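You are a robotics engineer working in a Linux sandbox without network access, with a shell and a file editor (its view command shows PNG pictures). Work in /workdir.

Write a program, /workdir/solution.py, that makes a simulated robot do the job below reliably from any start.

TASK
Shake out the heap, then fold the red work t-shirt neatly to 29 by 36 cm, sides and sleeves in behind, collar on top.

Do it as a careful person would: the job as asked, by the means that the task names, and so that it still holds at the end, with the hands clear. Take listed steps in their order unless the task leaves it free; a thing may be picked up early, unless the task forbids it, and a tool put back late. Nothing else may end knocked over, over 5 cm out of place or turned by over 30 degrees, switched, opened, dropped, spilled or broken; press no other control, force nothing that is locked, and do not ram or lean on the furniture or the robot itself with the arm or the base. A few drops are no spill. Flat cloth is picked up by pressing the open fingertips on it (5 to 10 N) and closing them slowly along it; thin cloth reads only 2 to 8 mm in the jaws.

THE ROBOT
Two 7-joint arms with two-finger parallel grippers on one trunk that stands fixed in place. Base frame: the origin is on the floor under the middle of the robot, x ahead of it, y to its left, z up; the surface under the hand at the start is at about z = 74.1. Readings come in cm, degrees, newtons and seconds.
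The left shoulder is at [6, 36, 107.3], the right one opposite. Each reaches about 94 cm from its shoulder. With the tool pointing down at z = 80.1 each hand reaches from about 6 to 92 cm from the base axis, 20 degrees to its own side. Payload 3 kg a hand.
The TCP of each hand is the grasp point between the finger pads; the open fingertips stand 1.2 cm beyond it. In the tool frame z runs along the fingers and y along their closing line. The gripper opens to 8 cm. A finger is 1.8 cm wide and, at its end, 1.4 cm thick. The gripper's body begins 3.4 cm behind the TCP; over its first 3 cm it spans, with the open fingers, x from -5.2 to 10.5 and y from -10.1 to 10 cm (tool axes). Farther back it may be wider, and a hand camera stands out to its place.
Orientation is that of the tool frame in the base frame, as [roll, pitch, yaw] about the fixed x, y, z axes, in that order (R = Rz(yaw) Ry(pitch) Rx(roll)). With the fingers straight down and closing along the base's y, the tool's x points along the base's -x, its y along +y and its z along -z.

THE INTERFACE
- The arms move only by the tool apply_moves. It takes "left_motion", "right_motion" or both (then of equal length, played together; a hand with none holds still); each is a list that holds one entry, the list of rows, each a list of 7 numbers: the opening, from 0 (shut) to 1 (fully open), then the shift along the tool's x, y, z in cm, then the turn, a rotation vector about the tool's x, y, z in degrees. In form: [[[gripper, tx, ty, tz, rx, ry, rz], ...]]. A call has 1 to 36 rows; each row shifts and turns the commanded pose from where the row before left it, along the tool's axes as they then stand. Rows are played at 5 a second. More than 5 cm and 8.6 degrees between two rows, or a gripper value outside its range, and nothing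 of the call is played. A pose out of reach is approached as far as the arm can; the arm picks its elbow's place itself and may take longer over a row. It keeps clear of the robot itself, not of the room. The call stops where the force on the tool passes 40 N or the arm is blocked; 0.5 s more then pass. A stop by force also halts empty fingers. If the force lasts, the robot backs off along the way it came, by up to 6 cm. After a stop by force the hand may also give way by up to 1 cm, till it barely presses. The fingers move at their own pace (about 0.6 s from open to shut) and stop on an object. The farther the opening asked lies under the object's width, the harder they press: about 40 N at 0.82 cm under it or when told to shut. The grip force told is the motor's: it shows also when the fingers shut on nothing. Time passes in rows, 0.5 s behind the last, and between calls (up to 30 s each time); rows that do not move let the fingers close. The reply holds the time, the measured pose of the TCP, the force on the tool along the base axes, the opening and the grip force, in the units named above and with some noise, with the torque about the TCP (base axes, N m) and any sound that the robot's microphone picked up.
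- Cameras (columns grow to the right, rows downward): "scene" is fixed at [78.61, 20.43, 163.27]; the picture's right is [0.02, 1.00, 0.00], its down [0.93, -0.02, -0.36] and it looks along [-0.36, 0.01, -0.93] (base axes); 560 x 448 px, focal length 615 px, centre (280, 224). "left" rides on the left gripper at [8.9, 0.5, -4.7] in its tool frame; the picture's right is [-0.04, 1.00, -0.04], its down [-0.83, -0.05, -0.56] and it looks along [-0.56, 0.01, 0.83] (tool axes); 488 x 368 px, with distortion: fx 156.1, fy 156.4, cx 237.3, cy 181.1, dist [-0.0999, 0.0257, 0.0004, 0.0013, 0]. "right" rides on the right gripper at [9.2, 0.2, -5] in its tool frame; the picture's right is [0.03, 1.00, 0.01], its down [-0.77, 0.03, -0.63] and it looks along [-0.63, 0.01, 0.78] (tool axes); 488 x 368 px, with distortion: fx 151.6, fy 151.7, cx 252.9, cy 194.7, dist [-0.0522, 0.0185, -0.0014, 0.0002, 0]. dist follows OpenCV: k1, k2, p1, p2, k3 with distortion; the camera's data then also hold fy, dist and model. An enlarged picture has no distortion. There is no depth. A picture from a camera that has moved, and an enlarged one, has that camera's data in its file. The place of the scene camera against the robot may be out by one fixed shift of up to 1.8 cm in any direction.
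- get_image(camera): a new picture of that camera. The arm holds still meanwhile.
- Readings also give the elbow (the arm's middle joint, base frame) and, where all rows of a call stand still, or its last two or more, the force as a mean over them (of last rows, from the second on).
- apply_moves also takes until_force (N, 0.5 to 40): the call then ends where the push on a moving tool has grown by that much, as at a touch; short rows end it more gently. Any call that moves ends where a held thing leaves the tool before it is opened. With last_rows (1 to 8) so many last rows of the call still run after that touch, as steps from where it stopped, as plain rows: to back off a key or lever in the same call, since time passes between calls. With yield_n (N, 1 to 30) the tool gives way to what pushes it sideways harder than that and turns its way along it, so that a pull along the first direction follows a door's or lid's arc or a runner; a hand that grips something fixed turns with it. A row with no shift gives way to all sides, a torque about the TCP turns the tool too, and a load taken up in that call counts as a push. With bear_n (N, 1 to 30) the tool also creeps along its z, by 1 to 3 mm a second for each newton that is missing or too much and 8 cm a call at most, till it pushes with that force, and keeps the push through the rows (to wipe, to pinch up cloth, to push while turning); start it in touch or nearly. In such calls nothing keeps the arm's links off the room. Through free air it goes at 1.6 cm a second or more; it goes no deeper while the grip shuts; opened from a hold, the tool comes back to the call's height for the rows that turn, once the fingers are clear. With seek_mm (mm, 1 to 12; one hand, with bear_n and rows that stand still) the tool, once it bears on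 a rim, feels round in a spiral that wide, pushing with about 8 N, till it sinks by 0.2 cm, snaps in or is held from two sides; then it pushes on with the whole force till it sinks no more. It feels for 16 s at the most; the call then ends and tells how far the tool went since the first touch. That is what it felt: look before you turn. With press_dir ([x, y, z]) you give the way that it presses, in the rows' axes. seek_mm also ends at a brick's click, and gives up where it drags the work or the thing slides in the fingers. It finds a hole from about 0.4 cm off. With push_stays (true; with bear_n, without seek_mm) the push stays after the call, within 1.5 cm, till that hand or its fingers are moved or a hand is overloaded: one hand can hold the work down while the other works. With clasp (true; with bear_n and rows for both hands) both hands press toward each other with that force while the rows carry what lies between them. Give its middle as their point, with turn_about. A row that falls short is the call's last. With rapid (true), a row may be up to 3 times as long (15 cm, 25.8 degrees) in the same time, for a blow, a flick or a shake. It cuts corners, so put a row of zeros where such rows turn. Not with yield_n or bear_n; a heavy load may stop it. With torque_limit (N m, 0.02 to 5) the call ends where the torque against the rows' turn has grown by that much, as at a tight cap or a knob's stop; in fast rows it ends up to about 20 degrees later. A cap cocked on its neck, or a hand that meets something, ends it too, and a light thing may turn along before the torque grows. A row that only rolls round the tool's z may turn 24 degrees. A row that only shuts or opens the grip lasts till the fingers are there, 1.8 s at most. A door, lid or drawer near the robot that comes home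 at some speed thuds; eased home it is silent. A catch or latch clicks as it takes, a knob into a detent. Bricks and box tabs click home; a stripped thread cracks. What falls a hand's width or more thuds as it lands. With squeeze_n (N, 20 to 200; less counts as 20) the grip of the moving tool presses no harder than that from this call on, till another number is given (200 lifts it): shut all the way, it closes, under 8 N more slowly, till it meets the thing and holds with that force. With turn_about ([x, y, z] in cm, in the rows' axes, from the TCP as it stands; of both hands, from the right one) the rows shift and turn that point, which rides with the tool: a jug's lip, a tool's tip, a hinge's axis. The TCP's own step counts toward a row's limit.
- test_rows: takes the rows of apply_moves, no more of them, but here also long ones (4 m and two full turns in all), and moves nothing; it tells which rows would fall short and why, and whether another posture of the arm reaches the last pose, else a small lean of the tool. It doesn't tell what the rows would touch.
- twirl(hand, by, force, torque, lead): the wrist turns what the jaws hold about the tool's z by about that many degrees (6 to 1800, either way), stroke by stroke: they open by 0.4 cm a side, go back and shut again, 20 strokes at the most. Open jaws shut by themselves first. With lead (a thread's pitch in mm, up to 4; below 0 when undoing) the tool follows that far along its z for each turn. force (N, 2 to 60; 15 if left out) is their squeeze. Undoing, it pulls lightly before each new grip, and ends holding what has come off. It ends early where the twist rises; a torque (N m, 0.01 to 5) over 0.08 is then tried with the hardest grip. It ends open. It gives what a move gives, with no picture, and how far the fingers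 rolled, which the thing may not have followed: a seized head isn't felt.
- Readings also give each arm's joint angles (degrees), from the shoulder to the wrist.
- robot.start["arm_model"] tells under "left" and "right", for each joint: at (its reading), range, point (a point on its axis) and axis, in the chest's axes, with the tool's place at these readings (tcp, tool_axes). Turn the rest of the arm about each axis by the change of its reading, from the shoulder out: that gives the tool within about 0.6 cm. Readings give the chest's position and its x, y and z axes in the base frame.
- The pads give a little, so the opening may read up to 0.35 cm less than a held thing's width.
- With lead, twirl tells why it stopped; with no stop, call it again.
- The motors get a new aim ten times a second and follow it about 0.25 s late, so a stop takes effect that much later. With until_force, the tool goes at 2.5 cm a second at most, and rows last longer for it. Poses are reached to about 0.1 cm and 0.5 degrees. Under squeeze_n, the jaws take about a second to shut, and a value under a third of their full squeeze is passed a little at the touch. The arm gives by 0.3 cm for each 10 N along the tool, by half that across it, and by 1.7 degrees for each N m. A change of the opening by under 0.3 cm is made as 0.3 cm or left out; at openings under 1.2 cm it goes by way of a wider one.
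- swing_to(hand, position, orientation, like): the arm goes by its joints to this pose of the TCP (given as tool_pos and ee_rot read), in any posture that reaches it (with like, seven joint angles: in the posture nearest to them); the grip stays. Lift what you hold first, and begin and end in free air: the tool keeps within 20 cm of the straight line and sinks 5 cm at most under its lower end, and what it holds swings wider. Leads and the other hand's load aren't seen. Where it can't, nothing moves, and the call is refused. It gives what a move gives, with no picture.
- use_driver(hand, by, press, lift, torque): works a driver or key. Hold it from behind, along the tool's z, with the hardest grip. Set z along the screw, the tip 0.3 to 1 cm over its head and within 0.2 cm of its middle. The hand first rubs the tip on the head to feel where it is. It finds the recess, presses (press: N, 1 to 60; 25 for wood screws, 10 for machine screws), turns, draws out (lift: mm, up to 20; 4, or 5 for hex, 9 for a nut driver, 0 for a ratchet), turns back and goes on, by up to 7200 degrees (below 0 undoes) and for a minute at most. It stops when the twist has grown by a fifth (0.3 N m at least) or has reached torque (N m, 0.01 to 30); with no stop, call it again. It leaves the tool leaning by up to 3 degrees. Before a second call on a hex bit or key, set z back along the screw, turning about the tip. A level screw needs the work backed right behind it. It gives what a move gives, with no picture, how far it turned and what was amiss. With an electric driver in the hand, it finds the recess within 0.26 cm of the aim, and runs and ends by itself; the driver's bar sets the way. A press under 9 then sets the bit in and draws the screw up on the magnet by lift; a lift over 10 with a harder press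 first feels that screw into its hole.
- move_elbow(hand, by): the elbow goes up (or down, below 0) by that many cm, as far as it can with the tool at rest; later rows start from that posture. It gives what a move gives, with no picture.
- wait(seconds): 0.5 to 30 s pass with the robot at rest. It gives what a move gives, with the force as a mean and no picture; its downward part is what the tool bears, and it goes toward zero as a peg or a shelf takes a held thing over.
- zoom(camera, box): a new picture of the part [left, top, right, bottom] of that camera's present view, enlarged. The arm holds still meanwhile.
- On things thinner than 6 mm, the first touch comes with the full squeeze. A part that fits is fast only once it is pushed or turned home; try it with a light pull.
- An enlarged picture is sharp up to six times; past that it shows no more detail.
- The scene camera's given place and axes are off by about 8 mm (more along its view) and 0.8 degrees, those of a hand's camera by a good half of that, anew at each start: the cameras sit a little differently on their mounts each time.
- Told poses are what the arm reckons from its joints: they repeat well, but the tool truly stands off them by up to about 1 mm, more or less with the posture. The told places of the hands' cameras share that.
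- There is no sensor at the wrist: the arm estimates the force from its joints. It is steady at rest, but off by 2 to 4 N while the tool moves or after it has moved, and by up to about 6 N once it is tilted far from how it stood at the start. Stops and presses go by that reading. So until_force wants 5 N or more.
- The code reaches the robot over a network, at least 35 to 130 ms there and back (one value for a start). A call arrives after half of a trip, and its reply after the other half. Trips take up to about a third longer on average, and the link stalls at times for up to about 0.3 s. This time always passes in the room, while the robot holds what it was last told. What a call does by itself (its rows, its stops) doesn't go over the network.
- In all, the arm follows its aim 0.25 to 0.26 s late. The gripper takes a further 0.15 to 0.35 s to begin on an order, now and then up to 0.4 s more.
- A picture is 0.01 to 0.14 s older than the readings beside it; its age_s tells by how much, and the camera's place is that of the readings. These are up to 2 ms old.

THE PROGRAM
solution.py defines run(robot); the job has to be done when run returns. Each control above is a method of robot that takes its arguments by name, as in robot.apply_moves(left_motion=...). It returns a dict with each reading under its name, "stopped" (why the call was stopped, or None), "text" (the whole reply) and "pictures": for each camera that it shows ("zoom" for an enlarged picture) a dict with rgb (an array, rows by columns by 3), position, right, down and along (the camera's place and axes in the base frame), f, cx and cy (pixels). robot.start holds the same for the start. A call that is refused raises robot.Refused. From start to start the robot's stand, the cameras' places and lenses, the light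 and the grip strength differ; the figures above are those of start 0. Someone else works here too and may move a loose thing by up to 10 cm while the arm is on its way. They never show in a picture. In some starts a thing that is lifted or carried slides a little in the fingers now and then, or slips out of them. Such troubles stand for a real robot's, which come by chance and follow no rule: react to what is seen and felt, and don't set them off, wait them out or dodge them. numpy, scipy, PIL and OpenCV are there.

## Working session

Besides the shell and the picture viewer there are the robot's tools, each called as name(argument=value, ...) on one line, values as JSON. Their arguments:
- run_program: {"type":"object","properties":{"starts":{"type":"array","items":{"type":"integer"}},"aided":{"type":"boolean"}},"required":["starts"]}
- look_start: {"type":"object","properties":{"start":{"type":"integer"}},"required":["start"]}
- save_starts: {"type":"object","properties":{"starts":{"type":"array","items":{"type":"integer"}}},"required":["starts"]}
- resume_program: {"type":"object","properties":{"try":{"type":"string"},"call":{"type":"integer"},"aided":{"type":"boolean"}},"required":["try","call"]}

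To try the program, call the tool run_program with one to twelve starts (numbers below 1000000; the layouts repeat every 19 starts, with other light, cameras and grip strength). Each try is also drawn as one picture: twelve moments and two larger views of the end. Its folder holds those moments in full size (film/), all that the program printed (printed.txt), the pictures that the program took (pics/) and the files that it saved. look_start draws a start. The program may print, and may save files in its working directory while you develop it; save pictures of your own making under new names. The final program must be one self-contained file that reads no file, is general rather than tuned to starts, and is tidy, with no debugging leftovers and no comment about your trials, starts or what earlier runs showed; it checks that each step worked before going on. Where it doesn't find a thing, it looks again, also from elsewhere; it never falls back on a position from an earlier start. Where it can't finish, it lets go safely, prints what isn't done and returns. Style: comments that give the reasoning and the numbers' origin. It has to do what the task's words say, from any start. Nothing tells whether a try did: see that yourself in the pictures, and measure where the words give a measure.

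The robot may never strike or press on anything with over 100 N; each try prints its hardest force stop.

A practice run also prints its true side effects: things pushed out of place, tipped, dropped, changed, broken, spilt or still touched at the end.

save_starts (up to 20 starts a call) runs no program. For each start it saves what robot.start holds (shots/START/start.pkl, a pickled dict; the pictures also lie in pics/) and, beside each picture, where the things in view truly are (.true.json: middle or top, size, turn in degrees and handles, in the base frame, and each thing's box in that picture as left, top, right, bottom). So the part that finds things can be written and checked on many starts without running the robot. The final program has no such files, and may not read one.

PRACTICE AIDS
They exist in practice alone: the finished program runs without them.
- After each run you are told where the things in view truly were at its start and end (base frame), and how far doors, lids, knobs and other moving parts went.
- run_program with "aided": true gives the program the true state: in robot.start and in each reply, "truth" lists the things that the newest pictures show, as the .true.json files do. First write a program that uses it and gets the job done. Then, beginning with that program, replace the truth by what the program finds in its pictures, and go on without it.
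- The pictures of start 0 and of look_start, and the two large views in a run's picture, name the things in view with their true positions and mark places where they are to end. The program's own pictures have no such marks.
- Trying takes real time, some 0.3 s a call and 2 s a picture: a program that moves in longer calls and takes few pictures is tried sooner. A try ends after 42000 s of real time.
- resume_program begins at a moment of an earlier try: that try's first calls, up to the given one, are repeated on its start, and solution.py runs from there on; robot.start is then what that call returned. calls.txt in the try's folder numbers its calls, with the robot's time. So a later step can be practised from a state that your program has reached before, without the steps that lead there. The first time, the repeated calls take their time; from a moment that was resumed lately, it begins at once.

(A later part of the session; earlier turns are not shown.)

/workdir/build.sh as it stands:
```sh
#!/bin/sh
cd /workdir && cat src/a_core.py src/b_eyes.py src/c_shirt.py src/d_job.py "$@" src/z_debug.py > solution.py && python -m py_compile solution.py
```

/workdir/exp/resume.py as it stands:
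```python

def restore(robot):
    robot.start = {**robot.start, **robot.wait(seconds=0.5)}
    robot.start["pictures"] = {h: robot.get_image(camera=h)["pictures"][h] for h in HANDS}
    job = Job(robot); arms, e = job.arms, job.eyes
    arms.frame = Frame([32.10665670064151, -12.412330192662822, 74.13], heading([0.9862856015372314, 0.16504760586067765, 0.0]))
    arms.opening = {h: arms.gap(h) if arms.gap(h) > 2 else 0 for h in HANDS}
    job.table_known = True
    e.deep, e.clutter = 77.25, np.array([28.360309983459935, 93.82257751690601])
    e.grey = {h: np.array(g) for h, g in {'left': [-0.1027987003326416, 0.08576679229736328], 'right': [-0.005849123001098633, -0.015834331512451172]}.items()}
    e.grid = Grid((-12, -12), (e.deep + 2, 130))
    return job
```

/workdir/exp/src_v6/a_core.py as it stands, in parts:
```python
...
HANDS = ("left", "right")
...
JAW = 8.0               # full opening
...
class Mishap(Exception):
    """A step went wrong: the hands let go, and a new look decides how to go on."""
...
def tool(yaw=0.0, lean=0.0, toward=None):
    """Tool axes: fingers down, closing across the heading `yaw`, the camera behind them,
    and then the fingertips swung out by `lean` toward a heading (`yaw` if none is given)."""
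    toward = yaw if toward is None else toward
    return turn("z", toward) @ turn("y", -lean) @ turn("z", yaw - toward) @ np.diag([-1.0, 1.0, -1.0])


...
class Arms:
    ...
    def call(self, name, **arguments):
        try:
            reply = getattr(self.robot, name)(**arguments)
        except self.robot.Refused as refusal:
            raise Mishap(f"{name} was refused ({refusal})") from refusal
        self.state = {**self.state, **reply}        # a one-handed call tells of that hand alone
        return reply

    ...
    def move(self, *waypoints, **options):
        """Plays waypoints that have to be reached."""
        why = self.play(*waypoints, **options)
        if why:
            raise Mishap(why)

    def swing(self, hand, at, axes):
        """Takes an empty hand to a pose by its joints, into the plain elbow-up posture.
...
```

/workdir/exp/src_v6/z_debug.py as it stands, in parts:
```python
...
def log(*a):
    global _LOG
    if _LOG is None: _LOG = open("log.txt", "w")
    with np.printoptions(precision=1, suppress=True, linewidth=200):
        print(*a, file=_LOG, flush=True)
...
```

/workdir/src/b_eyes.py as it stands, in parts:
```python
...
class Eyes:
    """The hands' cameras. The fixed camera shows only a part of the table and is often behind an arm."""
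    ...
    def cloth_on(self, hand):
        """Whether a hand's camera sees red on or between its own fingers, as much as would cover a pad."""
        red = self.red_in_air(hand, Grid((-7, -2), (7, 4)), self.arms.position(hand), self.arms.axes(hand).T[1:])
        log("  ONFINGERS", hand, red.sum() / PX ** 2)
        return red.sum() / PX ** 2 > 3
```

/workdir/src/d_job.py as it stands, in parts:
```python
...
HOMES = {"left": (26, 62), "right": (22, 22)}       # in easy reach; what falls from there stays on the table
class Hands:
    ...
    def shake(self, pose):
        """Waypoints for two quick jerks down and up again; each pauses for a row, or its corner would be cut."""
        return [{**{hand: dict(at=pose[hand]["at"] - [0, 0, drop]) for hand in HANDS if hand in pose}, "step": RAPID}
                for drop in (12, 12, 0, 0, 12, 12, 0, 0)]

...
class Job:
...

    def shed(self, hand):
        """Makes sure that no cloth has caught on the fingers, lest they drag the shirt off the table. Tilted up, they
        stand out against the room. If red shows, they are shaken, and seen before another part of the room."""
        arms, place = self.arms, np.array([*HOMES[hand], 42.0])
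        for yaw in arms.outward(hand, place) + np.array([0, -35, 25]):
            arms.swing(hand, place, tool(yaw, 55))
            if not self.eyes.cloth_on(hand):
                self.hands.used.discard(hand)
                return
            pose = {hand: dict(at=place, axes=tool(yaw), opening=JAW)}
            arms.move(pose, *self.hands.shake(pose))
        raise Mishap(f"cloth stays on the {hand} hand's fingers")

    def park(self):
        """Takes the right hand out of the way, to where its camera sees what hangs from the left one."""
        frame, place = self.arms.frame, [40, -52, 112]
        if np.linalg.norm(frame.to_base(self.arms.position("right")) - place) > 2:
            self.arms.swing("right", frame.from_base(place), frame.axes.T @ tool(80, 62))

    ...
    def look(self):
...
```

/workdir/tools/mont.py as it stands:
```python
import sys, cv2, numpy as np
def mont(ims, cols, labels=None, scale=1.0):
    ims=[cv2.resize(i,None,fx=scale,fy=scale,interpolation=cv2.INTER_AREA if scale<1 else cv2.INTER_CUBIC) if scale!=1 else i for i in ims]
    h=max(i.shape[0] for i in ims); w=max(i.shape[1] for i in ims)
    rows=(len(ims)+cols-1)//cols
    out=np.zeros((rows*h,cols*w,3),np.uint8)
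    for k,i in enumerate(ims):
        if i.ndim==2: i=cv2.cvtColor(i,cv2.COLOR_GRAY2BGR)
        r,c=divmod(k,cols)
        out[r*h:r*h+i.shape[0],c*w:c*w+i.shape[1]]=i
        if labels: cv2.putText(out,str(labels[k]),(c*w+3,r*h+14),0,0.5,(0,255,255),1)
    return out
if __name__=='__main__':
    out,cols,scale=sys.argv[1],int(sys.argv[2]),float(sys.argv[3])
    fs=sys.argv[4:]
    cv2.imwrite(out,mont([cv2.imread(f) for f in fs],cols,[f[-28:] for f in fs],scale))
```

```bash
cd /workdir && for d in runs/015_*; do echo -n "$d: "; grep -E "ONFINGERS|REDNESS|SHAKE|REFUSED" $d/log.txt | awk '{if($1=="REDNESS") printf "%s ", $4; else if ($1=="ONFINGERS") printf "[%s] ", $3; else if ($2!="None") printf "%s ", $0}'; echo; done; python tools/mont.py view/a.png 6 0.5 runs/015_start{0,1,2,3,5}/bg_*.jpg; grep -A1 swing runs/015_start0/log.txt | grep " q " | cut -c1-140
```

```text
runs/015_start0: [0.0] 0.09 [0.0] 0.13 [0.0] 0.09 [0.0] 0.1 [0.0] 0.09 [0.0] 0.09 
runs/015_start1: [0.0] 0.0 [0.0] 0.0 [0.0] 0.0 [0.0] -0.0 [0.0] 0.0 [0.0] 0.0 
runs/015_start10: [0.0] 0.09 [0.0] 0.12 [0.0] 0.1 [0.0] 0.08 [0.0] 0.05 [0.0] 0.07 
runs/015_start11: [0.0] 0.06 [0.0] 0.1 [0.0] 0.06 [0.0] 0.08 [0.0] 0.08 [0.0] 0.08 
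runs/015_start2: [0.0] 0.07 [0.0] 0.05 [0.0] 0.07 [0.0] 0.11 [0.0] 0.09 [0.0] 0.13 
runs/015_start3: [0.0] 0.12 [0.0] 0.13 [0.0] 0.12 [0.0] 0.13 [0.0] 0.13 [0.0] 0.13 
runs/015_start4: [0.0] -0.02 [0.0] 0.04 [0.0] -0.01 [0.0] 0.06 [0.0] 0.07 [0.0] 0.07 
runs/015_start5: [0.0] -0.05 [0.0] -0.06 [0.0] -0.04 [0.0] 0.05 [0.0] 0.04 [0.0] 0.05 
runs/015_start6: [0.0] 0.03 [0.0] 0.05 [0.0] 0.04 [0.0] 0.05 [0.0] 0.03 [0.0] 0.05 
runs/015_start7: [0.0] 0.03 [0.0] 0.03 [0.0] 0.03 [0.0] 0.06 [0.0] 0.06 [0.0] 0.06 
runs/015_start8: [0.0] 0.12 [0.0] 0.12 [0.0] 0.12 [0.0] 0.05 [0.0] 0.07 [0.0] 0.06 
runs/015_start9: [0.0] 0.06 [0.0] 0.05 [0.0] 0.06 [0.0] -0.01 [0.0] -0.01 [0.0] 0.01 
      r [40.0, -52.0, 37.9] F [-1.9, -2.5, 0.6] gap 8.0 q [-8, -14, -38, 132, 39, 98, -131]
      l [60.0, 27.0, 64.9] F [-0.8, -0.3, 0.8] gap 8.0 q [10, -10, 0, 89, -4, 78, -169]
      l [26.0, 62.0, 42.0] F [-1.7, -2.4, 1.3] gap 8.0 q [-23, -15, 26, 140, 59, -2, -49]
      l [26.0, 62.0, 42.0] F [-0.8, -1.6, 2.3] gap 8.0 q [40, -23, -44, 137, 48, 19, -79]
      l [26.0, 62.0, 42.0] F [-1.2, -2.7, 2.6] gap 8.0 q [-54, -24, 44, 141, -40, 6, 64]
      r [22.0, 22.0, 42.0] F [0.6, -1.9, 0.7] gap 8.0 q [-6, -8, 51, 131, 54, -2, -45]
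      r [22.0, 22.0, 42.0] F [0.9, -0.5, -0.5] gap 8.0 q [-19, -12, 57, 126, -57, 23, 84]
      r [22.0, 22.0, 42.1] F [-0.1, -0.9, 0.5] gap 8.0 q [84, -9, -43, 128, 62, 14, -79]
      r [12.7, -32.9, 37.9] F [0.6, -0.3, 0.8] gap 8.0 q [-8, -14, -38, 132, 39, 98, -131]
      l [31.0, 48.0, 65.0] F [-0.9, 0.2, -1.4] gap 8.0 q [-12, 0, 21, 78, -1, 79, -175]
```

View /workdir/view/a.png

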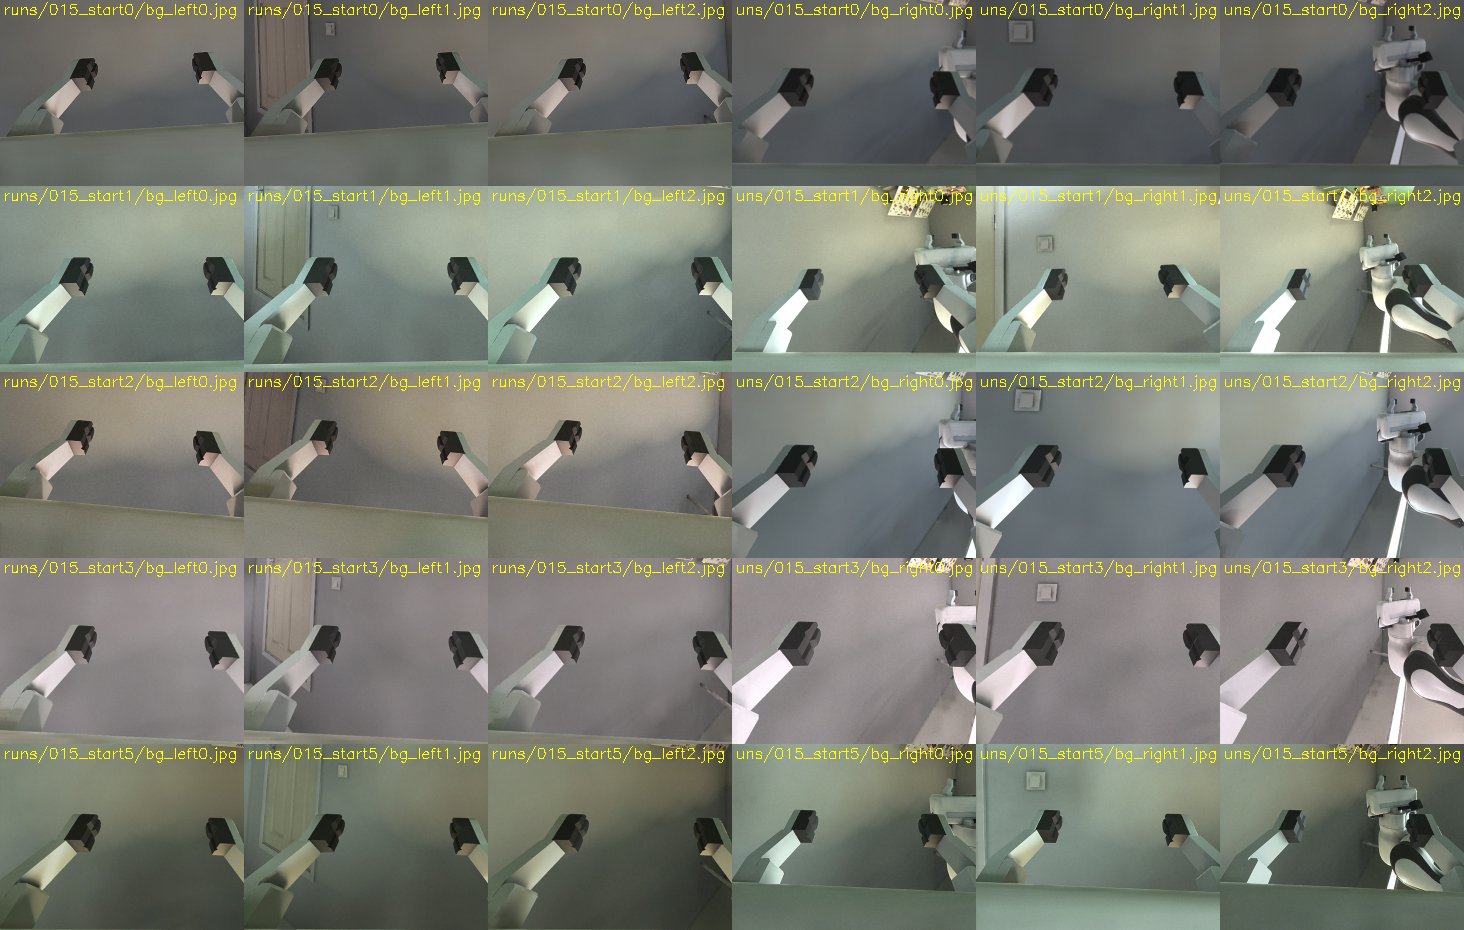

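```bash
cd /workdir && python - <<'EOF'
def sub(path, old, new):
    s=open(path).read(); assert s.count(old)==1,(path,old,s.count(old)); open(path,'w').write(s.replace(old,new))
J='src/d_job.py'
s=open(J).read()
a=s.index('    def shed(self, hand):'); b=s.index('    def park(self):')
s=s[:a]+'''    def shed(self, hand):
        """Makes sure that no cloth has caught on the fingers, lest they drag the shirt off the table.
        Raised and tilted, they stand out against the wall. If red shows on them, they are pointed down and shaken."""
        arms = self.arms
        for yaw in (0, 60, 0):
            arms.swing(hand, [*HOMES[hand], 58], tool(0, 30))
            if not self.eyes.cloth_on(hand):
                self.hands.used.discard(hand)
                return
            pose = {hand: dict(at=np.array([*HOMES[hand], 45.0]), axes=tool(yaw), opening=JAW)}
            arms.move(pose, *self.hands.shake(pose))
        raise Mishap(f"cloth stays on the {hand} hand's fingers")

'''+s[b:]
open(J,'w').write(s)
EOF
cat > exp/t_shed.py <<'EOF'

def snap(job, name, cams=("left", "right", "scene")):
    for c in cams:
        cv2.imwrite(f"{name}_{c}.jpg", job.arms.call("get_image", camera=c)["pictures"][c]["rgb"][..., ::-1])
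def run(robot):
    job = restore(robot); arms, hands = job.arms, job.hands
    hands.used = set(HANDS)
    snap(job, "s0")
    on = Eyes.cloth_on; n = [0]
    def spy(self, hand):
        r = on(self, hand); n[0] += 1; snap(job, f"s{n[0]}"); return r
    Eyes.cloth_on = spy
    job.look()
EOF
./build.sh exp/resume.py exp/t_shed.py && echo ok
```

```text
ok
```

resume_program(try="014_start111", call=45, aided=true)

```text
start 111: the program ran to its end; ended at 135 s after 19 calls; force stops 0; side effects: none; picture: runs/016_start111/film.png
truly, at the start (base frame, cm): red work t-shirt middle [58.3, 38.4, 78.5], its own corners (two of the hem, then the upper outer ends) [[56.0, 47.5, 74.4], [60.3, 37.7, 74.3], [44.6, 44.3, 75.3], [63.0, 46.2, 74.2]], the middle of its top edge [57.0, 27.1, 74.5], 12% lying open
truly, at the end (base frame, cm): red work t-shirt middle [50.0, 15.9, 76.8], its own corners (two of the hem, then the upper outer ends) [[35.6, 33.3, 76.1], [61.5, 27.2, 74.3], [40.2, 11.6, 75.3], [54.9, 6.5, 74.2]], the middle of its top edge [51.4, 8.1, 82.9], 23% lying open
real 885
```

```bash
cd /workdir; cut -c1-300 runs/016_start111/log.txt; python tools/mont.py view/a.png 3 0.8 runs/016_start111/s?_*.jpg
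```

```text
[1] get_image snap [] {'camera': 'left'} t=120.4 real=795 
      T {'c': [[6.9, 73.4, 2.0], [31.6, 63.1, 0.2], [22.1, 15.8, 0.2], [31.0, 33.9, 0.2]], 'neck': [9.1, 12.7, 12.6], 'open': 0.45, 'k': [[4.8, 11.4, 16.9], [23.1, 16.4, 0.6], [36.1, 59.1, 1.1], [6.2, 77.5, 0.6]], 'top': 19.6}
[2] get_image snap [] {'camera': 'right'} t=120.4 real=796 
[3] get_image snap [] {'camera': 'scene'} t=120.4 real=798 
[4] swing_to look/shed/swing [] {'hand': 'left'} t=123.0 real=823 
      l [26.0, 62.0, 58.0] F [0.2, 0.7, 0.6] gap 3.51 q [-25, -34, 0, 125, 9, 60, -18]
      T {'c': [[6.9, 73.4, 2.0], [31.6, 63.1, 0.2], [22.1, 15.8, 0.2], [31.0, 33.9, 0.2]], 'neck': [9.1, 12.6, 12.7], 'open': 0.45, 'k': [[4.8, 11.4, 16.9], [23.1, 16.4, 0.6], [36.1, 59.1, 1.1], [6.2, 77.5, 0.6]], 'top': 19.6}
[5] zoom shed/spy/cloth_on/red_in_air [] {'camera': 'left', 'box': [86, 226, 355, 314]} t=123.0 real=824 
      T {'c': [[6.9, 73.4, 2.0], [31.6, 63.1, 0.2], [22.1, 15.8, 0.2], [31.0, 33.9, 0.2]], 'neck': [9.1, 12.7, 12.6], 'open': 0.45, 'k': [[4.8, 11.4, 16.9], [23.1, 16.4, 0.6], [36.1, 59.1, 1.1], [6.2, 77.5, 0.6]], 'top': 19.6}
  ONFINGERS left 0.0
[6] get_image look/shed/spy/snap [] {'camera': 'left'} t=123.0 real=826 
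[7] get_image look/shed/spy/snap [] {'camera': 'right'} t=123.0 real=827 
      T {'c': [[6.9, 73.4, 2.0], [31.6, 63.1, 0.2], [22.1, 15.8, 0.2], [31.0, 33.9, 0.2]], 'neck': [9.1, 12.7, 12.7], 'open': 0.45, 'k': [[4.8, 11.4, 16.9], [23.1, 16.4, 0.6], [36.1, 59.1, 1.1], [6.2, 77.5, 0.6]], 'top': 19.6}
[8] get_image look/shed/spy/snap [] {'camera': 'scene'} t=123.0 real=827 
      T {'c': [[6.9, 73.4, 2.0], [31.6, 63.1, 0.2], [22.1, 15.8, 0.2], [31.0, 33.9, 0.2]], 'neck': [9.1, 12.6, 12.7], 'open': 0.45, 'k': [[4.8, 11.4, 16.9], [23.1, 16.4, 0.6], [36.1, 59.1, 1.1], [6.2, 77.5, 0.6]], 'top': 19.6}
[9] swing_to look/shed/swing [] {'hand': 'right'} t=125.6 real=856 
      r [22.0, 22.0, 58.1] F [-0.6, 0.2, -0.5] gap 3.56 q [59, 6, -7, 82, -20, 69, 46]
      T {'c': [[11.0, 44.5, 2.0], [35.5, 34.2, 0.2], [11.9, 22.3, 1.2], [25.6, 14.9, 0.1]], 'neck': [22.1, 16.8, 8.7], 'open': 0.23, 'k': [[10.1, 16.4, 0.7], [30.0, 11.9, 0.8], [39.9, 29.6, 0.3], [10.3, 49.1, 1.2]], 'top': 11.2}
[10] zoom shed/spy/cloth_on/red_in_air [] {'camera': 'right', 'box': [113, 227, 371, 314]} t=125.6 real=857 
      T {'c': [[11.0, 44.5, 2.0], [35.5, 34.2, 0.2], [11.9, 22.3, 1.2], [25.6, 14.9, 0.1]], 'neck': [22.3, 16.8, 8.7], 'open': 0.23, 'k': [[10.1, 16.4, 0.7], [29.3, 11.5, 2.4], [39.9, 29.6, 0.3], [10.3, 49.1, 1.2]], 'top': 11.1}
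  ONFINGERS right 0.0
[11] get_image look/shed/spy/snap [] {'camera': 'left'} t=125.6 real=858 
      T {'c': [[11.0, 44.5, 2.0], [35.5, 34.2, 0.2], [11.9, 22.3, 1.2], [25.6, 14.9, 0.1]], 'neck': [22.6, 17.0, 8.9], 'open': 0.23, 'k': [[10.1, 16.4, 0.7], [29.3, 11.6, 2.5], [39.9, 29.6, 0.3], [10.3, 49.1, 1.2]], 'top': 11.1}
[12] get_image look/shed/spy/snap [] {'camera': 'right'} t=125.6 real=859 
      T {'c': [[11.0, 44.5, 2.0], [35.5, 34.2, 0.2], [11.9, 22.3, 1.2], [25.6, 14.9, 0.1]], 'neck': [22.6, 17.1, 8.8], 'open': 0.23, 'k': [[10.1, 16.4, 0.7], [29.3, 11.6, 2.5], [39.9, 29.6, 0.3], [10.4, 49.2, 1.2]], 'top': 11.1}
[13] get_image look/shed/spy/snap [] {'camera': 'scene'} t=125.6 real=860 
      T {'c': [[11.0, 44.5, 2.0], [35.5, 34.2, 0.2], [11.9, 22.3, 1.2], [25.6, 14.9, 0.1]], 'neck': [22.4, 17.0, 8.7], 'open': 0.23, 'k': [[10.1, 16.4, 0.7], [29.3, 11.5, 2.5], [39.9, 29.6, 0.3], [10.3, 49.1, 1.2]], 'top': 11.0}
[14] swing_to look/lookouts/park/swing [] {'hand': 'right'} t=130.7 real=882 
      r [1.2, -40.4, 37.9] F [-0.5, 1.0, -1.3] gap 3.56 q [-9, -14, -37, 132, 39, 98, -131]
      T {'c': [[11.0, 44.5, 2.0], [35.5, 34.2, 0.2], [11.9, 22.3, 1.2], [25.6, 14.9, 0.1]], 'neck': [22.4, 17.0, 8.8], 'open': 0.23, 'k': [[10.1, 16.4, 0.7], [29.3, 11.5, 2.5], [39.9, 29.6, 0.3], [10.3, 49.1, 1.2]], 'top': 11.0}
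[15] swing_to look/lookouts/swing [] {'hand': 'left'} t=135.1 real=884 
      l [31.0, 48.0, 65.0] F [-1.5, 0.1, 0.2] gap 3.51 q [0, -20, -2, 99, -3, 78, -173]
[16] zoom look/top_view [] {'camera': 'left', 'box': [20, 22, 412, 253]} t=135.1 real=885 
  VIEW v01_c16 area 847 pale 1.6
```

View /workdir/view/a.png

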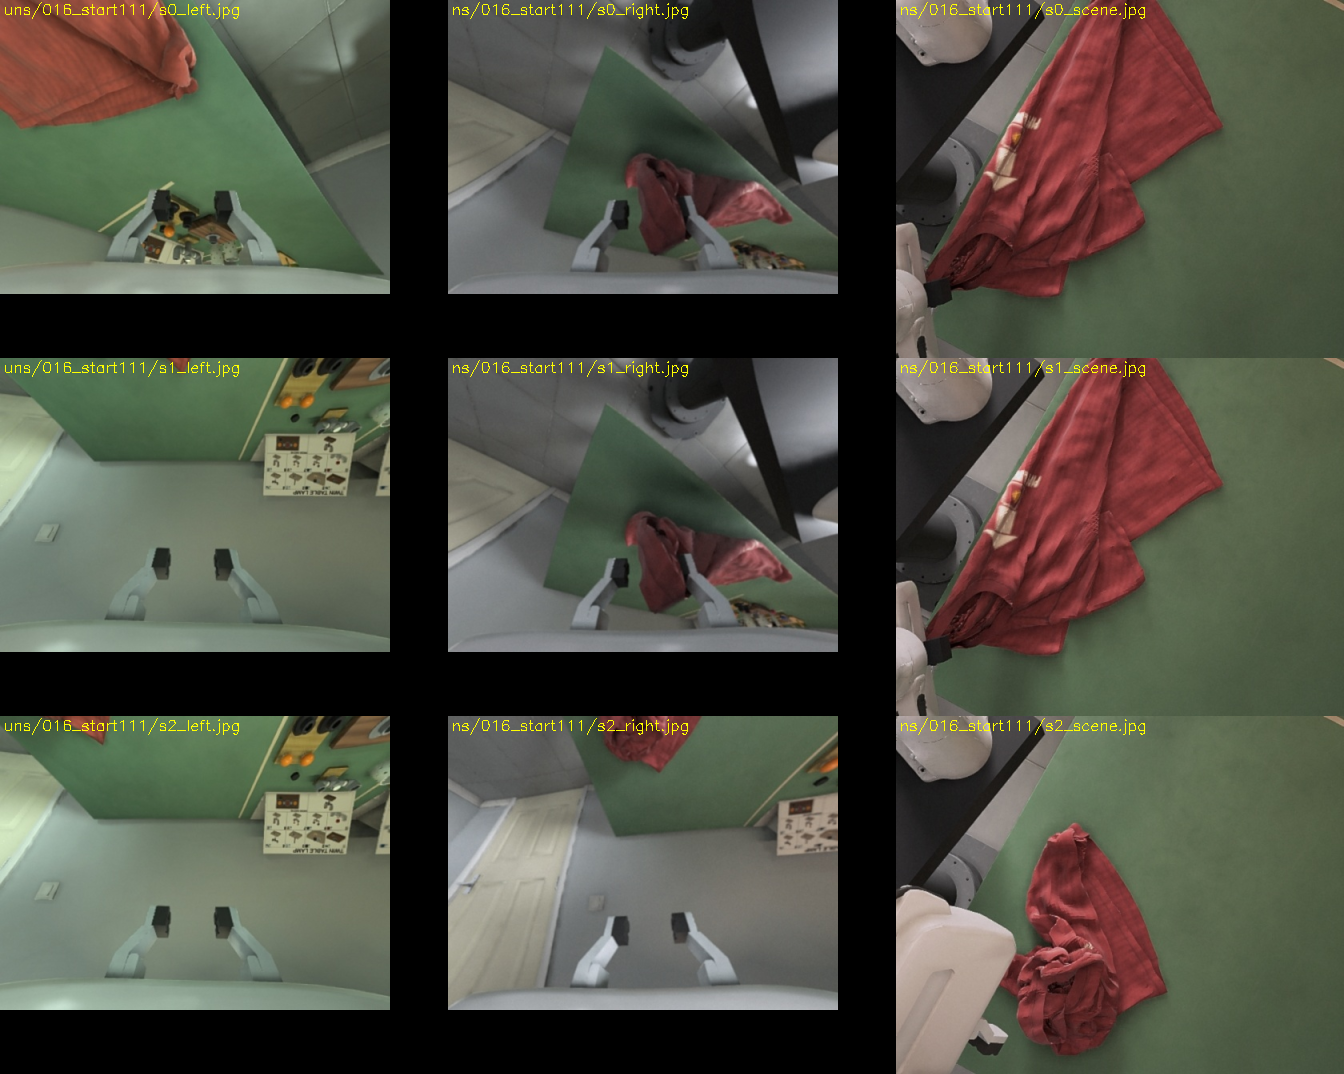

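```bash
cd /workdir && cat > tools/hidden.py <<'EOF'
"""true places of hem corners and sleeve tips at each look of the folding stages, from the crease and the print's middle"""
import sys,re,ast,numpy as np
for d in sys.argv[1:]:
    T=None; out=[]; best=0
    for l in open(d+'/log.txt'):
        if l.startswith('      T '): T=ast.literal_eval(l[8:]); best=max(best,T['open'])
        if l.startswith('  FLAT') and T: out.append(f"   flat mine {l.split()[-1]} true {T['open']}")
        if l.startswith('  PACKET') and T:
            n=[float(x) for x in re.findall(r'-?\d+\.?\d*',l)]
            c=np.array(T['c']); rel=np.stack([n[0]-c[:,0],c[:,1]-n[1],c[:,2]],-1).round(1)
            out.append(f"   L {n[3]} W {n[4]} sides {n[5]} {n[6]} | hR {rel[0].tolist()} hL {rel[1].tolist()} sR {rel[2].tolist()} sL {rel[3].tolist()} top {T['top']}")
    print(d,'max open',best); print("\n".join(out))
EOF
python tools/hidden.py runs/014_*
```

```text
runs/014_start101 max open 0.87
   flat mine 0.886 true 0.87
   L 34.8 W 50.0 sides 23.3 25.5 | hR [32.5, -22.0, 0.2] hL [30.8, 20.9, 0.7] sR [25.0, 21.4, 0.9] sL [23.9, -19.6, 2.6] top 3.5
   L 35.0 W 38.9 sides 13.6 25.2 | hR [32.2, -21.8, 0.2] hL [29.1, 6.4, 0.2] sR [21.2, -3.1, 0.1] sL [23.8, -19.4, 2.6] top 3.6
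   L 34.5 W 28.4 sides 15.0 13.8 | hR [32.1, -3.3, 0.5] hL [29.6, 7.7, 0.2] sR [21.4, -2.0, 0.1] sL [17.3, 4.6, 1.0] top 3.8
runs/014_start104 max open 0.89
   flat mine 0.848 true 0.8
   flat mine 0.946 true 0.89
   L 34.9 W 57.5 sides 25.2 30.4 | hR [31.8, -24.1, 0.1] hL [31.8, 21.4, 1.1] sR [15.4, 24.6, 0.1] sL [20.3, -29.7, 0.1] top 4.2
   L 35.1 W 45.2 sides 12.9 30.7 | hR [31.6, -24.2, 0.1] hL [31.4, 4.1, 0.1] sR [18.8, -5.6, 0.1] sL [19.8, -30.6, 0.4] top 3.9
   L 35.4 W 29.2 sides 14.7 14.9 | hR [30.8, -1.3, 0.1] hL [31.9, 5.6, 0.1] sR [19.0, -4.1, 0.1] sL [19.3, 1.4, 0.5] top 4.5
runs/014_start105 max open 0.87
   flat mine 0.775 true 0.79
   flat mine 0.859 true 0.87
   flat mine 0.846 true 0.85
   L 33.3 W 53.3 sides 27.4 23.9 | hR [30.9, -20.9, 0.2] hL [25.0, 16.2, 0.2] sR [19.7, 27.2, 0.1] sL [20.4, -13.9, 1.7] top 4.2
runs/014_start108 max open 0.86
   flat mine 0.787 true 0.74
   flat mine 0.909 true 0.86
   L 34.2 W 53.3 sides 26.7 25.0 | hR [30.9, -23.9, 0.1] hL [33.3, 19.8, 1.1] sR [21.2, 24.8, 0.2] sL [22.0, -14.4, 1.2] top 4.3
   L 34.8 W 38.1 sides 13.8 24.6 | hR [30.7, -24.4, 0.1] hL [32.2, 5.0, 0.1] sR [18.9, -4.9, 0.0] sL [21.9, -14.6, 1.2] top 4.3
   L 34.8 W 27.8 sides 14.5 13.5 | hR [31.4, -3.4, 0.3] hL [31.9, 4.7, 0.1] sR [18.3, -4.5, 0.0] sL [18.4, 3.7, 0.8] top 4.0
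runs/014_start109 max open 0.88
   flat mine 0.924 true 0.87
   L 34.4 W 53.5 sides 27.4 24.0 | hR [25.6, -13.0, 0.4] hL [32.1, 23.1, 1.2] sR [21.7, 27.5, 1.1] sL [22.3, -20.8, 3.5] top 4.3
   L 34.2 W 36.4 sides 12.8 23.5 | hR [25.6, -13.3, 0.1] hL [20.1, -5.2, 0.1] sR [19.0, -3.9, 0.1] sL [22.0, -20.4, 3.3] top 4.8
   L 34.7 W 29.2 sides 13.3 16.2 | hR [26.0, -11.9, 1.2] hL [20.9, -4.6, 0.1] sR [19.5, -3.0, 0.1] sL [16.8, -2.6, 2.6] top 4.6
runs/014_start110 max open 0.88
   flat mine 0.94 true 0.88
   L 36.0 W 58.6 sides 27.7 26.8 | hR [32.4, -23.1, 0.1] hL [29.8, 22.1, 0.1] sR [24.9, 26.2, 0.4] sL [24.6, -20.5, 1.8] top 2.7
   L 36.1 W 40.4 sides 12.6 26.4 | hR [31.6, -23.7, 0.1] hL [29.2, 0.1, 0.1] sR [22.2, -9.1, 0.0] sL [24.3, -20.4, 1.9] top 3.6
   L 36.0 W 30.0 sides 14.0 16.3 | hR [31.8, -5.6, 0.5] hL [29.3, 2.0, 0.1] sR [22.4, -7.4, 0.0] sL [19.3, 0.2, 0.4] top 3.4
runs/014_start111 max open 0.49

runs/014_start113 max open 0.87
   flat mine 0.908 true 0.87
   L 36.7 W 60.0 sides 28.0 29.3 | hR [31.8, -21.2, 0.2] hL [27.2, 23.5, 0.2] sR [20.9, 28.4, 0.1] sL [19.2, -29.8, -4.1] top 3.3
   L 36.3 W 43.2 sides 11.9 30.6 | hR [31.4, -21.9, 0.2] hL [28.8, 0.9, 0.4] sR [22.7, -8.2, 0.1] sL [18.6, -32.0, -2.0] top 4.0
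   L 36.5 W 29.2 sides 12.5 17.1 | hR [31.3, -7.8, 0.3] hL [29.0, 1.7, 0.4] sR [22.8, -7.0, 0.1] sL [18.3, -0.7, 1.2] top 3.8
runs/014_start115 max open 0.85
   flat mine 0.907 true 0.85
   L 36.0 W 59.0 sides 29.5 26.2 | hR [32.6, -20.1, 0.5] hL [27.1, 23.9, 1.3] sR [21.6, 29.1, 0.1] sL [20.0, -18.3, 2.7] top 3.3
   L 36.2 W 39.7 sides 12.5 26.0 | hR [32.5, -19.9, 0.5] hL [27.5, 3.3, 0.4] sR [23.8, -4.6, 0.1] sL [19.9, -18.1, 2.6] top 4.0
   L 36.4 W 30.5 sides 13.2 17.6 | hR [32.5, -7.6, 0.4] hL [27.7, 4.8, 0.4] sR [24.0, -3.1, 0.1] sL [13.1, -2.1, 0.1] top 4.0
runs/014_start116 max open 0.85
   flat mine 0.899 true 0.84
   L 35.4 W 58.2 sides 29.2 25.6 | hR [34.0, -18.5, 0.1] hL [27.9, 26.0, 0.1] sR [24.0, 31.1, 0.0] sL [20.7, -19.7, 1.3] top 3.0
   L 35.1 W 39.6 sides 11.8 26.2 | hR [33.9, -19.5, 0.1] hL [28.1, -3.4, 0.1] sR [23.9, -7.4, 0.0] sL [20.4, -20.6, 1.3] top 3.4
   L 35.1 W 30.0 sides 12.9 17.2 | hR [33.4, -14.3, 0.1] hL [28.2, -1.7, 0.1] sR [24.1, -5.6, 0.0] sL [15.6, 0.5, 0.8] top 3.7
runs/014_start117 max open 0.87
   flat mine 0.888 true 0.87
   flat mine 0.89 true 0.86
   L 33.9 W 52.9 sides 24.0 26.0 | hR [32.2, -23.7, 0.1] hL [30.3, 16.9, 0.0] sR [20.9, 24.0, 0.1] sL [22.0, -23.8, 2.7] top 4.3
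   L 33.0 W 40.7 sides 15.7 24.5 | hR [31.9, -22.8, 0.1] hL [14.9, -0.3, 0.3] sR [19.4, -0.6, 0.8] sL [21.7, -22.6, 2.7] top 4.9
runs/014_start118 max open 0.88
   flat mine 0.947 true 0.86
   L 36.5 W 57.4 sides 27.5 26.5 | hR [33.5, -19.0, 0.2] hL [27.3, 25.3, 0.5] sR [24.9, 27.6, 0.1] sL [20.5, -17.4, 2.1] top 3.0
   L 37.1 W 40.2 sides 13.3 25.5 | hR [33.3, -19.4, 0.2] hL [28.0, 0.2, 0.5] sR [23.4, -4.6, 0.1] sL [20.3, -16.7, 2.0] top 4.3
   flat mine 0.943 true 0.85
   flat mine 0.952 true 0.87
   L 36.2 W 56.5 sides 27.5 26.7 | hR [30.6, -23.6, 0.2] hL [28.8, 19.5, 1.1] sR [18.2, 25.0, 0.1] sL [24.0, -18.5, 2.0] top 3.8
   L 36.1 W 40.3 sides 13.6 26.0 | hR [30.3, -23.1, 0.2] hL [30.1, 7.3, 0.1] sR [18.4, -3.7, 0.1] sL [23.8, -17.9, 2.0] top 4.2
   L 35.8 W 30.2 sides 14.2 16.2 | hR [30.0, -3.4, 0.4] hL [30.0, 9.3, 0.1] sR [18.3, -1.9, 0.1] sL [18.6, -1.3, 1.3] top 4.9
```

```bash
cd /workdir && cat > tools/tuckgaps.py <<'EOF'
import sys,re,ast,numpy as np
for d in sys.argv[1:]:
    L=open(d+'/log.txt').read().split('\n')
    for i,l in enumerate(L):
        if l.startswith('ACT tuck'):
            side=int(l.split()[-1]); rec={'l':[], 'r':[]}; T=None; notes=[]
            for m in L[i+1:]:
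                if m.startswith('['): who=m.split()[2]; stop='STOP' in m
                if m.startswith('  BARE'): notes.append(m.strip())
                if m.startswith('      T '): T=ast.literal_eval(m[8:])
                k=re.match(r'\s+([lr]) \[(.*?)\] F \[(.*?)\] gap (\S+)',m)
                if k and 'tuck' in who and 'release' not in who:
                    z=float(k[2].split(',')[2]); fz=float(k[3].split(',')[2])
                    if z<2.05 or float(k[4])<2: rec[k[1]].append(f"{z}/{fz:.0f}N"+('S' if stop else '')+(f"/g{k[4]}" if float(k[4])<2 else ''))
                if m.startswith('  PACKET'):
                    n=[float(x) for x in re.findall(r'-?\d+\.?\d*',m)]
                    c=np.array(T['c'])[1 if side==1 else 0] if T else np.zeros(3)
                    print(d[-3:],f"{side:2d} hem ({n[0]-c[0]:.0f},{side*(c[1]-n[1]):.0f})",'| R',' '.join(rec['r']),'| L',' '.join(rec['l']),notes or ''); break
                if m.startswith('MISHAP'): print(d[-3:],side,m[:90]); break
EOF
python tools/tuckgaps.py runs/014_* runs/012_*
```

```text
101  1 hem (29,6) | R 2.0/3NS 1.9/6N 2.0/8N/g0.88 2.9/1N/g0.53 | L 1.7/2NS 1.6/8N 1.6/8N/g0.72 2.9/-0N/g0.72 
101 -1 hem (32,3) | R 2.0/3NS 1.9/10N 2.0/10N/g0.59 3.0/2N/g0.59 | L 1.7/2NS 1.6/6N 1.6/6N/g0.74 2.9/-1N/g0.73 
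104  1 hem (31,4) | R 1.9/1NS 1.8/6N 1.8/6N/g0.82 2.9/1N/g0.46 | L 1.7/2NS 1.6/5N 1.6/6N/g0.23 3.0/2N/g0.23 
104 -1 hem (31,1) | R 1.9/3NS 1.8/8N 1.8/11N/g0.46 2.9/-1N/g0.46 | L 1.7/2NS 1.6/6N 1.6/7N/g0.53 3.0/1N/g0.53 
108  1 hem (32,5) | R 1.9/3NS 1.8/6N 1.8/6N/g0.47 3.0/2N/g0.47 | L 1.7/-1NS 1.7/6N 1.7/6N/g0.78 3.0/0N/g0.78 
108 -1 hem (31,3) | R 1.9/4NS 1.8/8N 1.8/10N/g0.7 2.9/2N/g0.7 | L 2.0/-2N 1.8/-0NS 1.7/5N 1.7/5N/g0.86 3.0/-1N/g0.36 
109  1 hem (20,-5) | R 2.0/2NS 1.9/8N 1.9/9N/g0.32 2.8/-0N/g0.32 | L 1.7/1NS 1.7/6N 1.7/5N/g0.6 2.9/-0N/g0.58 
109 -1 hem (26,12) | R 2.0/11N 2.2/3NS/g1.64 2.2/2N/g0.88 3.0/2N/g0.84 | L 1.9/0NS 1.7/4N 1.8/2NS/g1.8 1.9/1N/g0.66 3.1/2N/g0.68 
110  1 hem (29,0) | R 1.9/1NS 1.8/6N 1.8/7N/g0.45 2.9/0N/g0.45 | L 1.8/5NS 1.7/7N 1.7/10N/g0.79 3.0/1N/g0.77 
110 -1 hem (32,6) | R 1.9/3NS 1.8/8N 1.8/9N/g0.81 2.9/1N/g0.49 | L 1.8/5NS 1.7/7N 1.7/8N/g0.88 2.9/2N/g0.88 
113  1 hem (29,1) | R 2.0/3NS 1.9/6N 2.0/-1NS/g1.8 2.0/-2N/g0.72 3.0/-2N/g0.72 | L 2.0/-1N 1.7/2NS 1.6/7N 1.7/1NS/g1.8 1.8/0N/g0.36 3.0/1N/g0.32 
113 -1 hem (31,8) | R 1.9/7N 1.9/5N/g0.5 3.1/-2N/g0.47 | L 2.0/-0N 1.6/7N 1.6/7N/g0.5 3.1/0N/g0.5 
115  1 hem (28,3) | R 1.9/1NS 1.9/5N 1.9/8N/g0.72 3.0/1N/g0.72 | L 2.0/-0N 1.8/3NS 1.7/8N 1.7/10N/g0.6 3.0/3N/g0.6 
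115 -1 hem (32,8) | R 1.9/3NS 1.9/10N 1.9/10N/g0.8 2.9/0N/g0.7 | L 1.8/3NS 1.7/8N 1.7/8N/g0.78 3.0/2N/g0.38 
116  1 hem (28,-3) | R 1.9/2NS 1.8/7N 1.8/9N/g0.49 3.0/1N/g0.49 | L 1.8/3NS 1.7/7N 1.7/8N/g0.49 3.0/2N/g0.49 
116 -1 hem (33,14) | R 1.9/2NS 1.8/11N 1.8/12N/g0.66 2.8/-1N/g0.66 | L 1.8/2NS 1.7/5N 1.7/6N/g0.53 2.8/1N/g0.53 
117  1 hem (15,-0) | R 1.9/0NS 1.8/6N 1.8/6N/g0.36 2.9/-1N/g0.36 | L 1.8/1NS 1.7/5N 1.7/6N/g0.4 2.9/-2N/g0.4 
118  1 hem (28,0) | R 1.9/8N 1.9/7N/g0.84 3.1/0N/g0.75 | L 1.6/6N 1.6/7N/g0.39 3.0/1N/g0.36 
118  1 hem (30,7) | R 1.9/7N 1.9/6N/g0.54 3.1/2N/g0.51 | L 1.6/7N 1.6/6N/g0.36 3.1/1N/g0.36 
118 -1 hem (30,3) | R 1.9/1NS 1.8/12N 1.8/9N/g0.54 2.9/2N/g0.51 | L 1.7/1NS 1.6/5N 1.7/5N/g0.84 3.1/2N/g0.39 
rt0  1 hem (32,10) | R 1.8/2NS 1.8/7N 1.8/7N/g0.46 2.9/0N/g0.44 | L 1.8/4NS 1.7/8N 1.7/8N/g0.41 3.0/1N/g0.41 
rt0 -1 hem (31,2) | R 1.9/2NS 1.8/9N 1.8/10N/g0.66 3.0/1N/g0.65 | L 1.8/2NS 1.7/6N 1.8/7N/g0.7 3.0/3N/g0.7 
rt1  1 hem (13,-2) | R 2.0/3NS 1.9/7N 1.9/9N/g0.33 2.9/1N/g0.33 | L 2.0/-1N 1.7/1NS 1.7/5N 1.7/4N/g0.78 3.0/-3N/g0.78 
rt1 -1 hem (23,8) | R 2.0/3NS 1.9/10N 1.9/11N/g0.85 2.9/1N/g0.81 | L 1.8/1NS 1.8/6N 1.7/4N/g0.44 3.0/0N/g0.41 
t11  1 hem (16,-1) | R 2.0/7N 1.9/5N/g0.33 2.8/1N/g0.33 | L 2.0/2N 1.8/4NS 1.6/10N 1.6/10N/g0.63 3.0/2N/g0.63 
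t11 -1 hem (31,8) | R 2.0/1NS 1.9/12N 1.9/10N/g0.78 3.0/1N/g0.75 | L 1.7/4NS 1.7/9N 1.7/10N/g0.51 2.9/3N/g0.51 
t17  1 hem (15,1) | R 2.0/1NS 1.9/6N 1.9/7N/g0.32 2.9/-1N/g0.32 | L 1.8/1NS 1.7/6N 1.7/6N/g0.53 2.9/3N/g0.51 
t17 -1 hem (32,2) | R 2.0/3NS 1.9/10N 1.9/9N/g0.51 2.9/0N/g0.48 | L 1.8/3NS 1.7/7N 1.7/8N/g0.62 3.0/3N/g0.62 
t18 1 MISHAP stopped in row 4 (left hand): the held thing left the tool; the commanded pose is n
rt3  1 hem (31,9) | R 1.8/7N 1.9/6N/g0.64 3.0/0N/g0.64 | L 1.7/6N 1.6/6N/g0.35 3.0/-1N/g0.32 
rt3 -1 hem (13,-5) | R 2.0/2NS 1.9/10N 1.9/12N/g0.35 2.8/-1N/g0.35 | L 1.8/1NS 1.7/5N 1.8/6N/g0.78 3.0/1N/g0.75 
rt5  1 hem (31,4) | R 1.9/2NS 1.8/7N 1.8/8N/g0.53 2.9/1N/g0.53 | L 1.7/2NS 1.7/8N 1.7/8N/g0.61 2.9/0N/g0.53 
rt5 -1 hem (33,7) | R 2.0/3NS 1.9/8N 1.9/8N/g0.82 3.0/2N/g0.48 | L 2.0/0N 1.8/1NS 1.7/7N 1.7/7N/g0.84 2.9/2N/g0.38 
rt7  1 hem (17,-1) | R 1.8/6N 1.8/6N/g0.37 3.0/1N/g0.37 | L 2.0/-1N 1.7/6N 1.7/9N/g0.9 3.2/1N/g0.53 
rt7 -1 hem (31,8) | R 1.8/3NS 1.8/8N 1.8/10N/g0.56 2.9/1N/g0.56 | L 1.7/2NS 1.7/5N 1.7/7N/g0.78 3.0/0N/g0.74 
rt8  1 hem (31,8) | R 2.0/7N 2.0/9N/g0.87 2.9/0N/g0.82 | L 1.7/1NS 1.7/5N 1.6/7N/g0.33 3.0/-0N/g0.32 
rt8 -1 hem (29,11) | R 2.1/11N/g0.89 3.0/3N/g0.85 | L 1.8/1NS 1.6/3N 1.7/5N/g0.53 3.0/-1N/g0.53 
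```

```bash
cd /workdir && cat > /tmp/t.py <<'EOF'
import sys,re,ast,numpy as np
rows=[]
for d in sys.argv[1:]:
    L=open(d+'/log.txt').read().split('\n'); T=None
    for i,l in enumerate(L):
        if l.startswith('      T '): T=ast.literal_eval(l[8:])
        if l.startswith('ACT tuck'):
            side=int(l.split()[-1])
            for m in L[i+1:]:
                if m.startswith('['): who=m.split()[2]
                k=re.match(r'\s+r \[(.*?)\] F \[(.*?)\] gap (\S+) q (.*)',m)
                if k and float(k[3])<1.2:
                    p=np.array([float(x) for x in k[1].split(',')]); c=np.array(T['c'])
                    h=c[1 if side==1 else 0]; o=c[0 if side==1 else 1]
                    rows.append((float(k[3]),d[5:],side,p.tolist(),'beyond',round(p[0]-h[0],1),'out',round(side*(h[1]-p[1]),1),'z',h[2],'other beyond',round(p[0]-o[0],1),k[2])); break
for r in sorted(rows): print(*r)
EOF
python /tmp/t.py runs/014_* runs/012_*
```

```text
0.32 012_start17 1 [12.8, 43.5, 1.9] beyond 2.2 out 10.0 z 1.4 other beyond 4.3 1.3, 0.5, 7.3
0.32 014_start109 1 [15.3, 42.4, 1.9] beyond 6.9 out 10.3 z 1.2 other beyond 0.4 0.2, -3.4, 8.8
0.33 012_start1 1 [13.1, 43.3, 1.9] beyond 1.9 out 10.1 z 0.6 other beyond -4.2 -1.4, -1.5, 8.9
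0.33 012_start11 1 [14.3, 43.8, 1.9] beyond 2.7 out 4.6 z 0.1 other beyond 3.8 1.6, 1.2, 5.1
0.35 012_start3 -1 [12.9, 18.1, 1.9] beyond 0.8 out 8.7 z 0.2 other beyond 3.6 0.0, -3.5, 11.8
0.36 014_start117 1 [15.2, 46.4, 1.8] beyond 5.2 out 4.0 z 0.0 other beyond 7.1 -0.5, -0.5, 5.7
0.37 012_start7 1 [13.9, 43.9, 1.8] beyond 1.8 out 8.2 z 0.2 other beyond 4.9 0.1, -1.5, 5.9
0.45 014_start110 1 [15.8, 41.4, 1.8] beyond 4.4 out 9.7 z 0.1 other beyond 7.0 0.5, -1.6, 7.1
0.46 012_start0 1 [16.3, 44.2, 1.8] beyond 7.8 out 6.2 z 0.8 other beyond 0.7 -0.1, -1.4, 7.3
0.46 014_start104 -1 [15.4, 17.9, 1.8] beyond 6.5 out 9.7 z 0.1 other beyond 6.3 -0.8, 2.1, 11.3
0.47 014_start108 1 [14.9, 43.3, 1.8] beyond 8.0 out 7.3 z 1.1 other beyond 5.6 1.6, -0.9, 6.0
0.49 014_start116 1 [14.6, 39.9, 1.8] beyond 2.6 out 13.3 z 0.1 other beyond 8.7 1.1, -2.0, 9.1
0.5 014_start113 -1 [16.2, 14.9, 1.9] beyond 6.5 out 6.5 z 0.2 other beyond 3.9 -1.4, -0.8, 5.0
0.51 012_start17 -1 [13.4, 19.1, 1.9] beyond 4.4 out 9.8 z 0.2 other beyond -12.1 1.6, 0.5, 9.1
0.53 012_start5 1 [14.8, 43.3, 1.8] beyond 4.1 out 10.8 z 0.1 other beyond 8.7 -0.9, 2.1, 8.1
0.54 014_start118 -1 [15.3, 20.3, 1.8] beyond 5.0 out 9.6 z 0.2 other beyond 4.8 -0.2, -0.2, 9.2
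0.54 014_start118 1 [15.2, 45.3, 1.9] beyond 3.5 out 6.9 z 1.1 other beyond 5.3 -0.7, -1.5, 6.0
0.56 012_start7 -1 [13.9, 17.6, 1.8] beyond 3.6 out 6.5 z 0.2 other beyond -10.7 0.5, -0.6, 10.1
0.59 014_start101 -1 [15.7, 19.3, 2.0] beyond 6.7 out 8.7 z 0.2 other beyond 3.6 1.1, 0.8, 9.7
0.64 012_start3 1 [13.1, 44.2, 1.9] beyond 3.7 out 7.2 z 0.6 other beyond 1.4 0.7, -2.6, 5.7
0.66 012_start0 -1 [16.2, 19.1, 1.8] beyond 0.7 out 7.3 z 0.1 other beyond 6.4 -1.0, -3.1, 9.9
0.66 014_start116 -1 [15.3, 13.7, 1.8] beyond 9.0 out 3.6 z 0.1 other beyond 3.2 0.5, -1.6, 12.4
0.7 014_start108 -1 [15.7, 19.2, 1.8] beyond 5.7 out 10.6 z 0.1 other beyond 7.2 0.4, -1.3, 9.7
0.72 014_start113 1 [15.6, 40.8, 2.0] beyond 1.8 out 11.0 z 0.2 other beyond 6.4 0.5, -1.3, -1.5
0.72 014_start115 1 [14.1, 42.7, 1.9] beyond 1.7 out 11.4 z 1.3 other beyond 7.2 0.1, -2.8, 8.1
0.78 012_start11 -1 [15.0, 17.1, 1.9] beyond 3.6 out 3.6 z 0.5 other beyond -9.9 1.2, 1.2, 9.5
0.8 014_start115 -1 [14.7, 17.5, 1.9] beyond 7.2 out 5.4 z 0.5 other beyond 2.2 -0.3, -0.9, 10.2
0.81 014_start110 -1 [16.8, 16.2, 1.8] beyond 6.6 out 8.7 z 0.1 other beyond 4.2 0.7, 0.6, 8.8
0.82 012_start5 -1 [14.2, 16.8, 1.9] beyond 7.4 out 4.7 z 0.1 other beyond 4.7 0.8, 1.4, 8.2
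0.82 014_start104 1 [14.9, 43.0, 1.8] beyond 6.1 out 9.6 z 1.1 other beyond 6.1 -1.1, -0.5, 6.3
0.84 014_start118 1 [14.7, 41.9, 1.9] beyond 2.0 out 12.6 z 0.5 other beyond 8.2 -1.6, -1.3, 7.1
0.85 012_start1 -1 [12.4, 17.3, 1.9] beyond -5.5 out -1.7 z 0.2 other beyond -15.4 -1.2, 0.4, 11.4
0.86 012_start18 1 [14.2, 42.2, 1.9] beyond 3.8 out 9.7 z 0.5 other beyond 6.2 -0.7, -0.3, 7.2
0.87 012_start8 1 [13.7, 44.6, 2.0] beyond 4.3 out 3.9 z 0.1 other beyond 2.0 -0.7, -0.1, 8.6
0.88 014_start101 1 [15.6, 44.0, 2.0] beyond 5.6 out 8.0 z 0.7 other beyond 7.3 -0.4, 0.3, 7.8
0.88 014_start109 -1 [15.8, 17.4, 2.2] beyond 0.2 out -0.8 z 0.1 other beyond -5.3 0.0, -1.0, 2.0
0.89 012_start8 -1 [13.3, 19.3, 2.1] beyond 1.8 out 1.2 z 0.7 other beyond 3.8 -0.3, -0.8, 11.0
```

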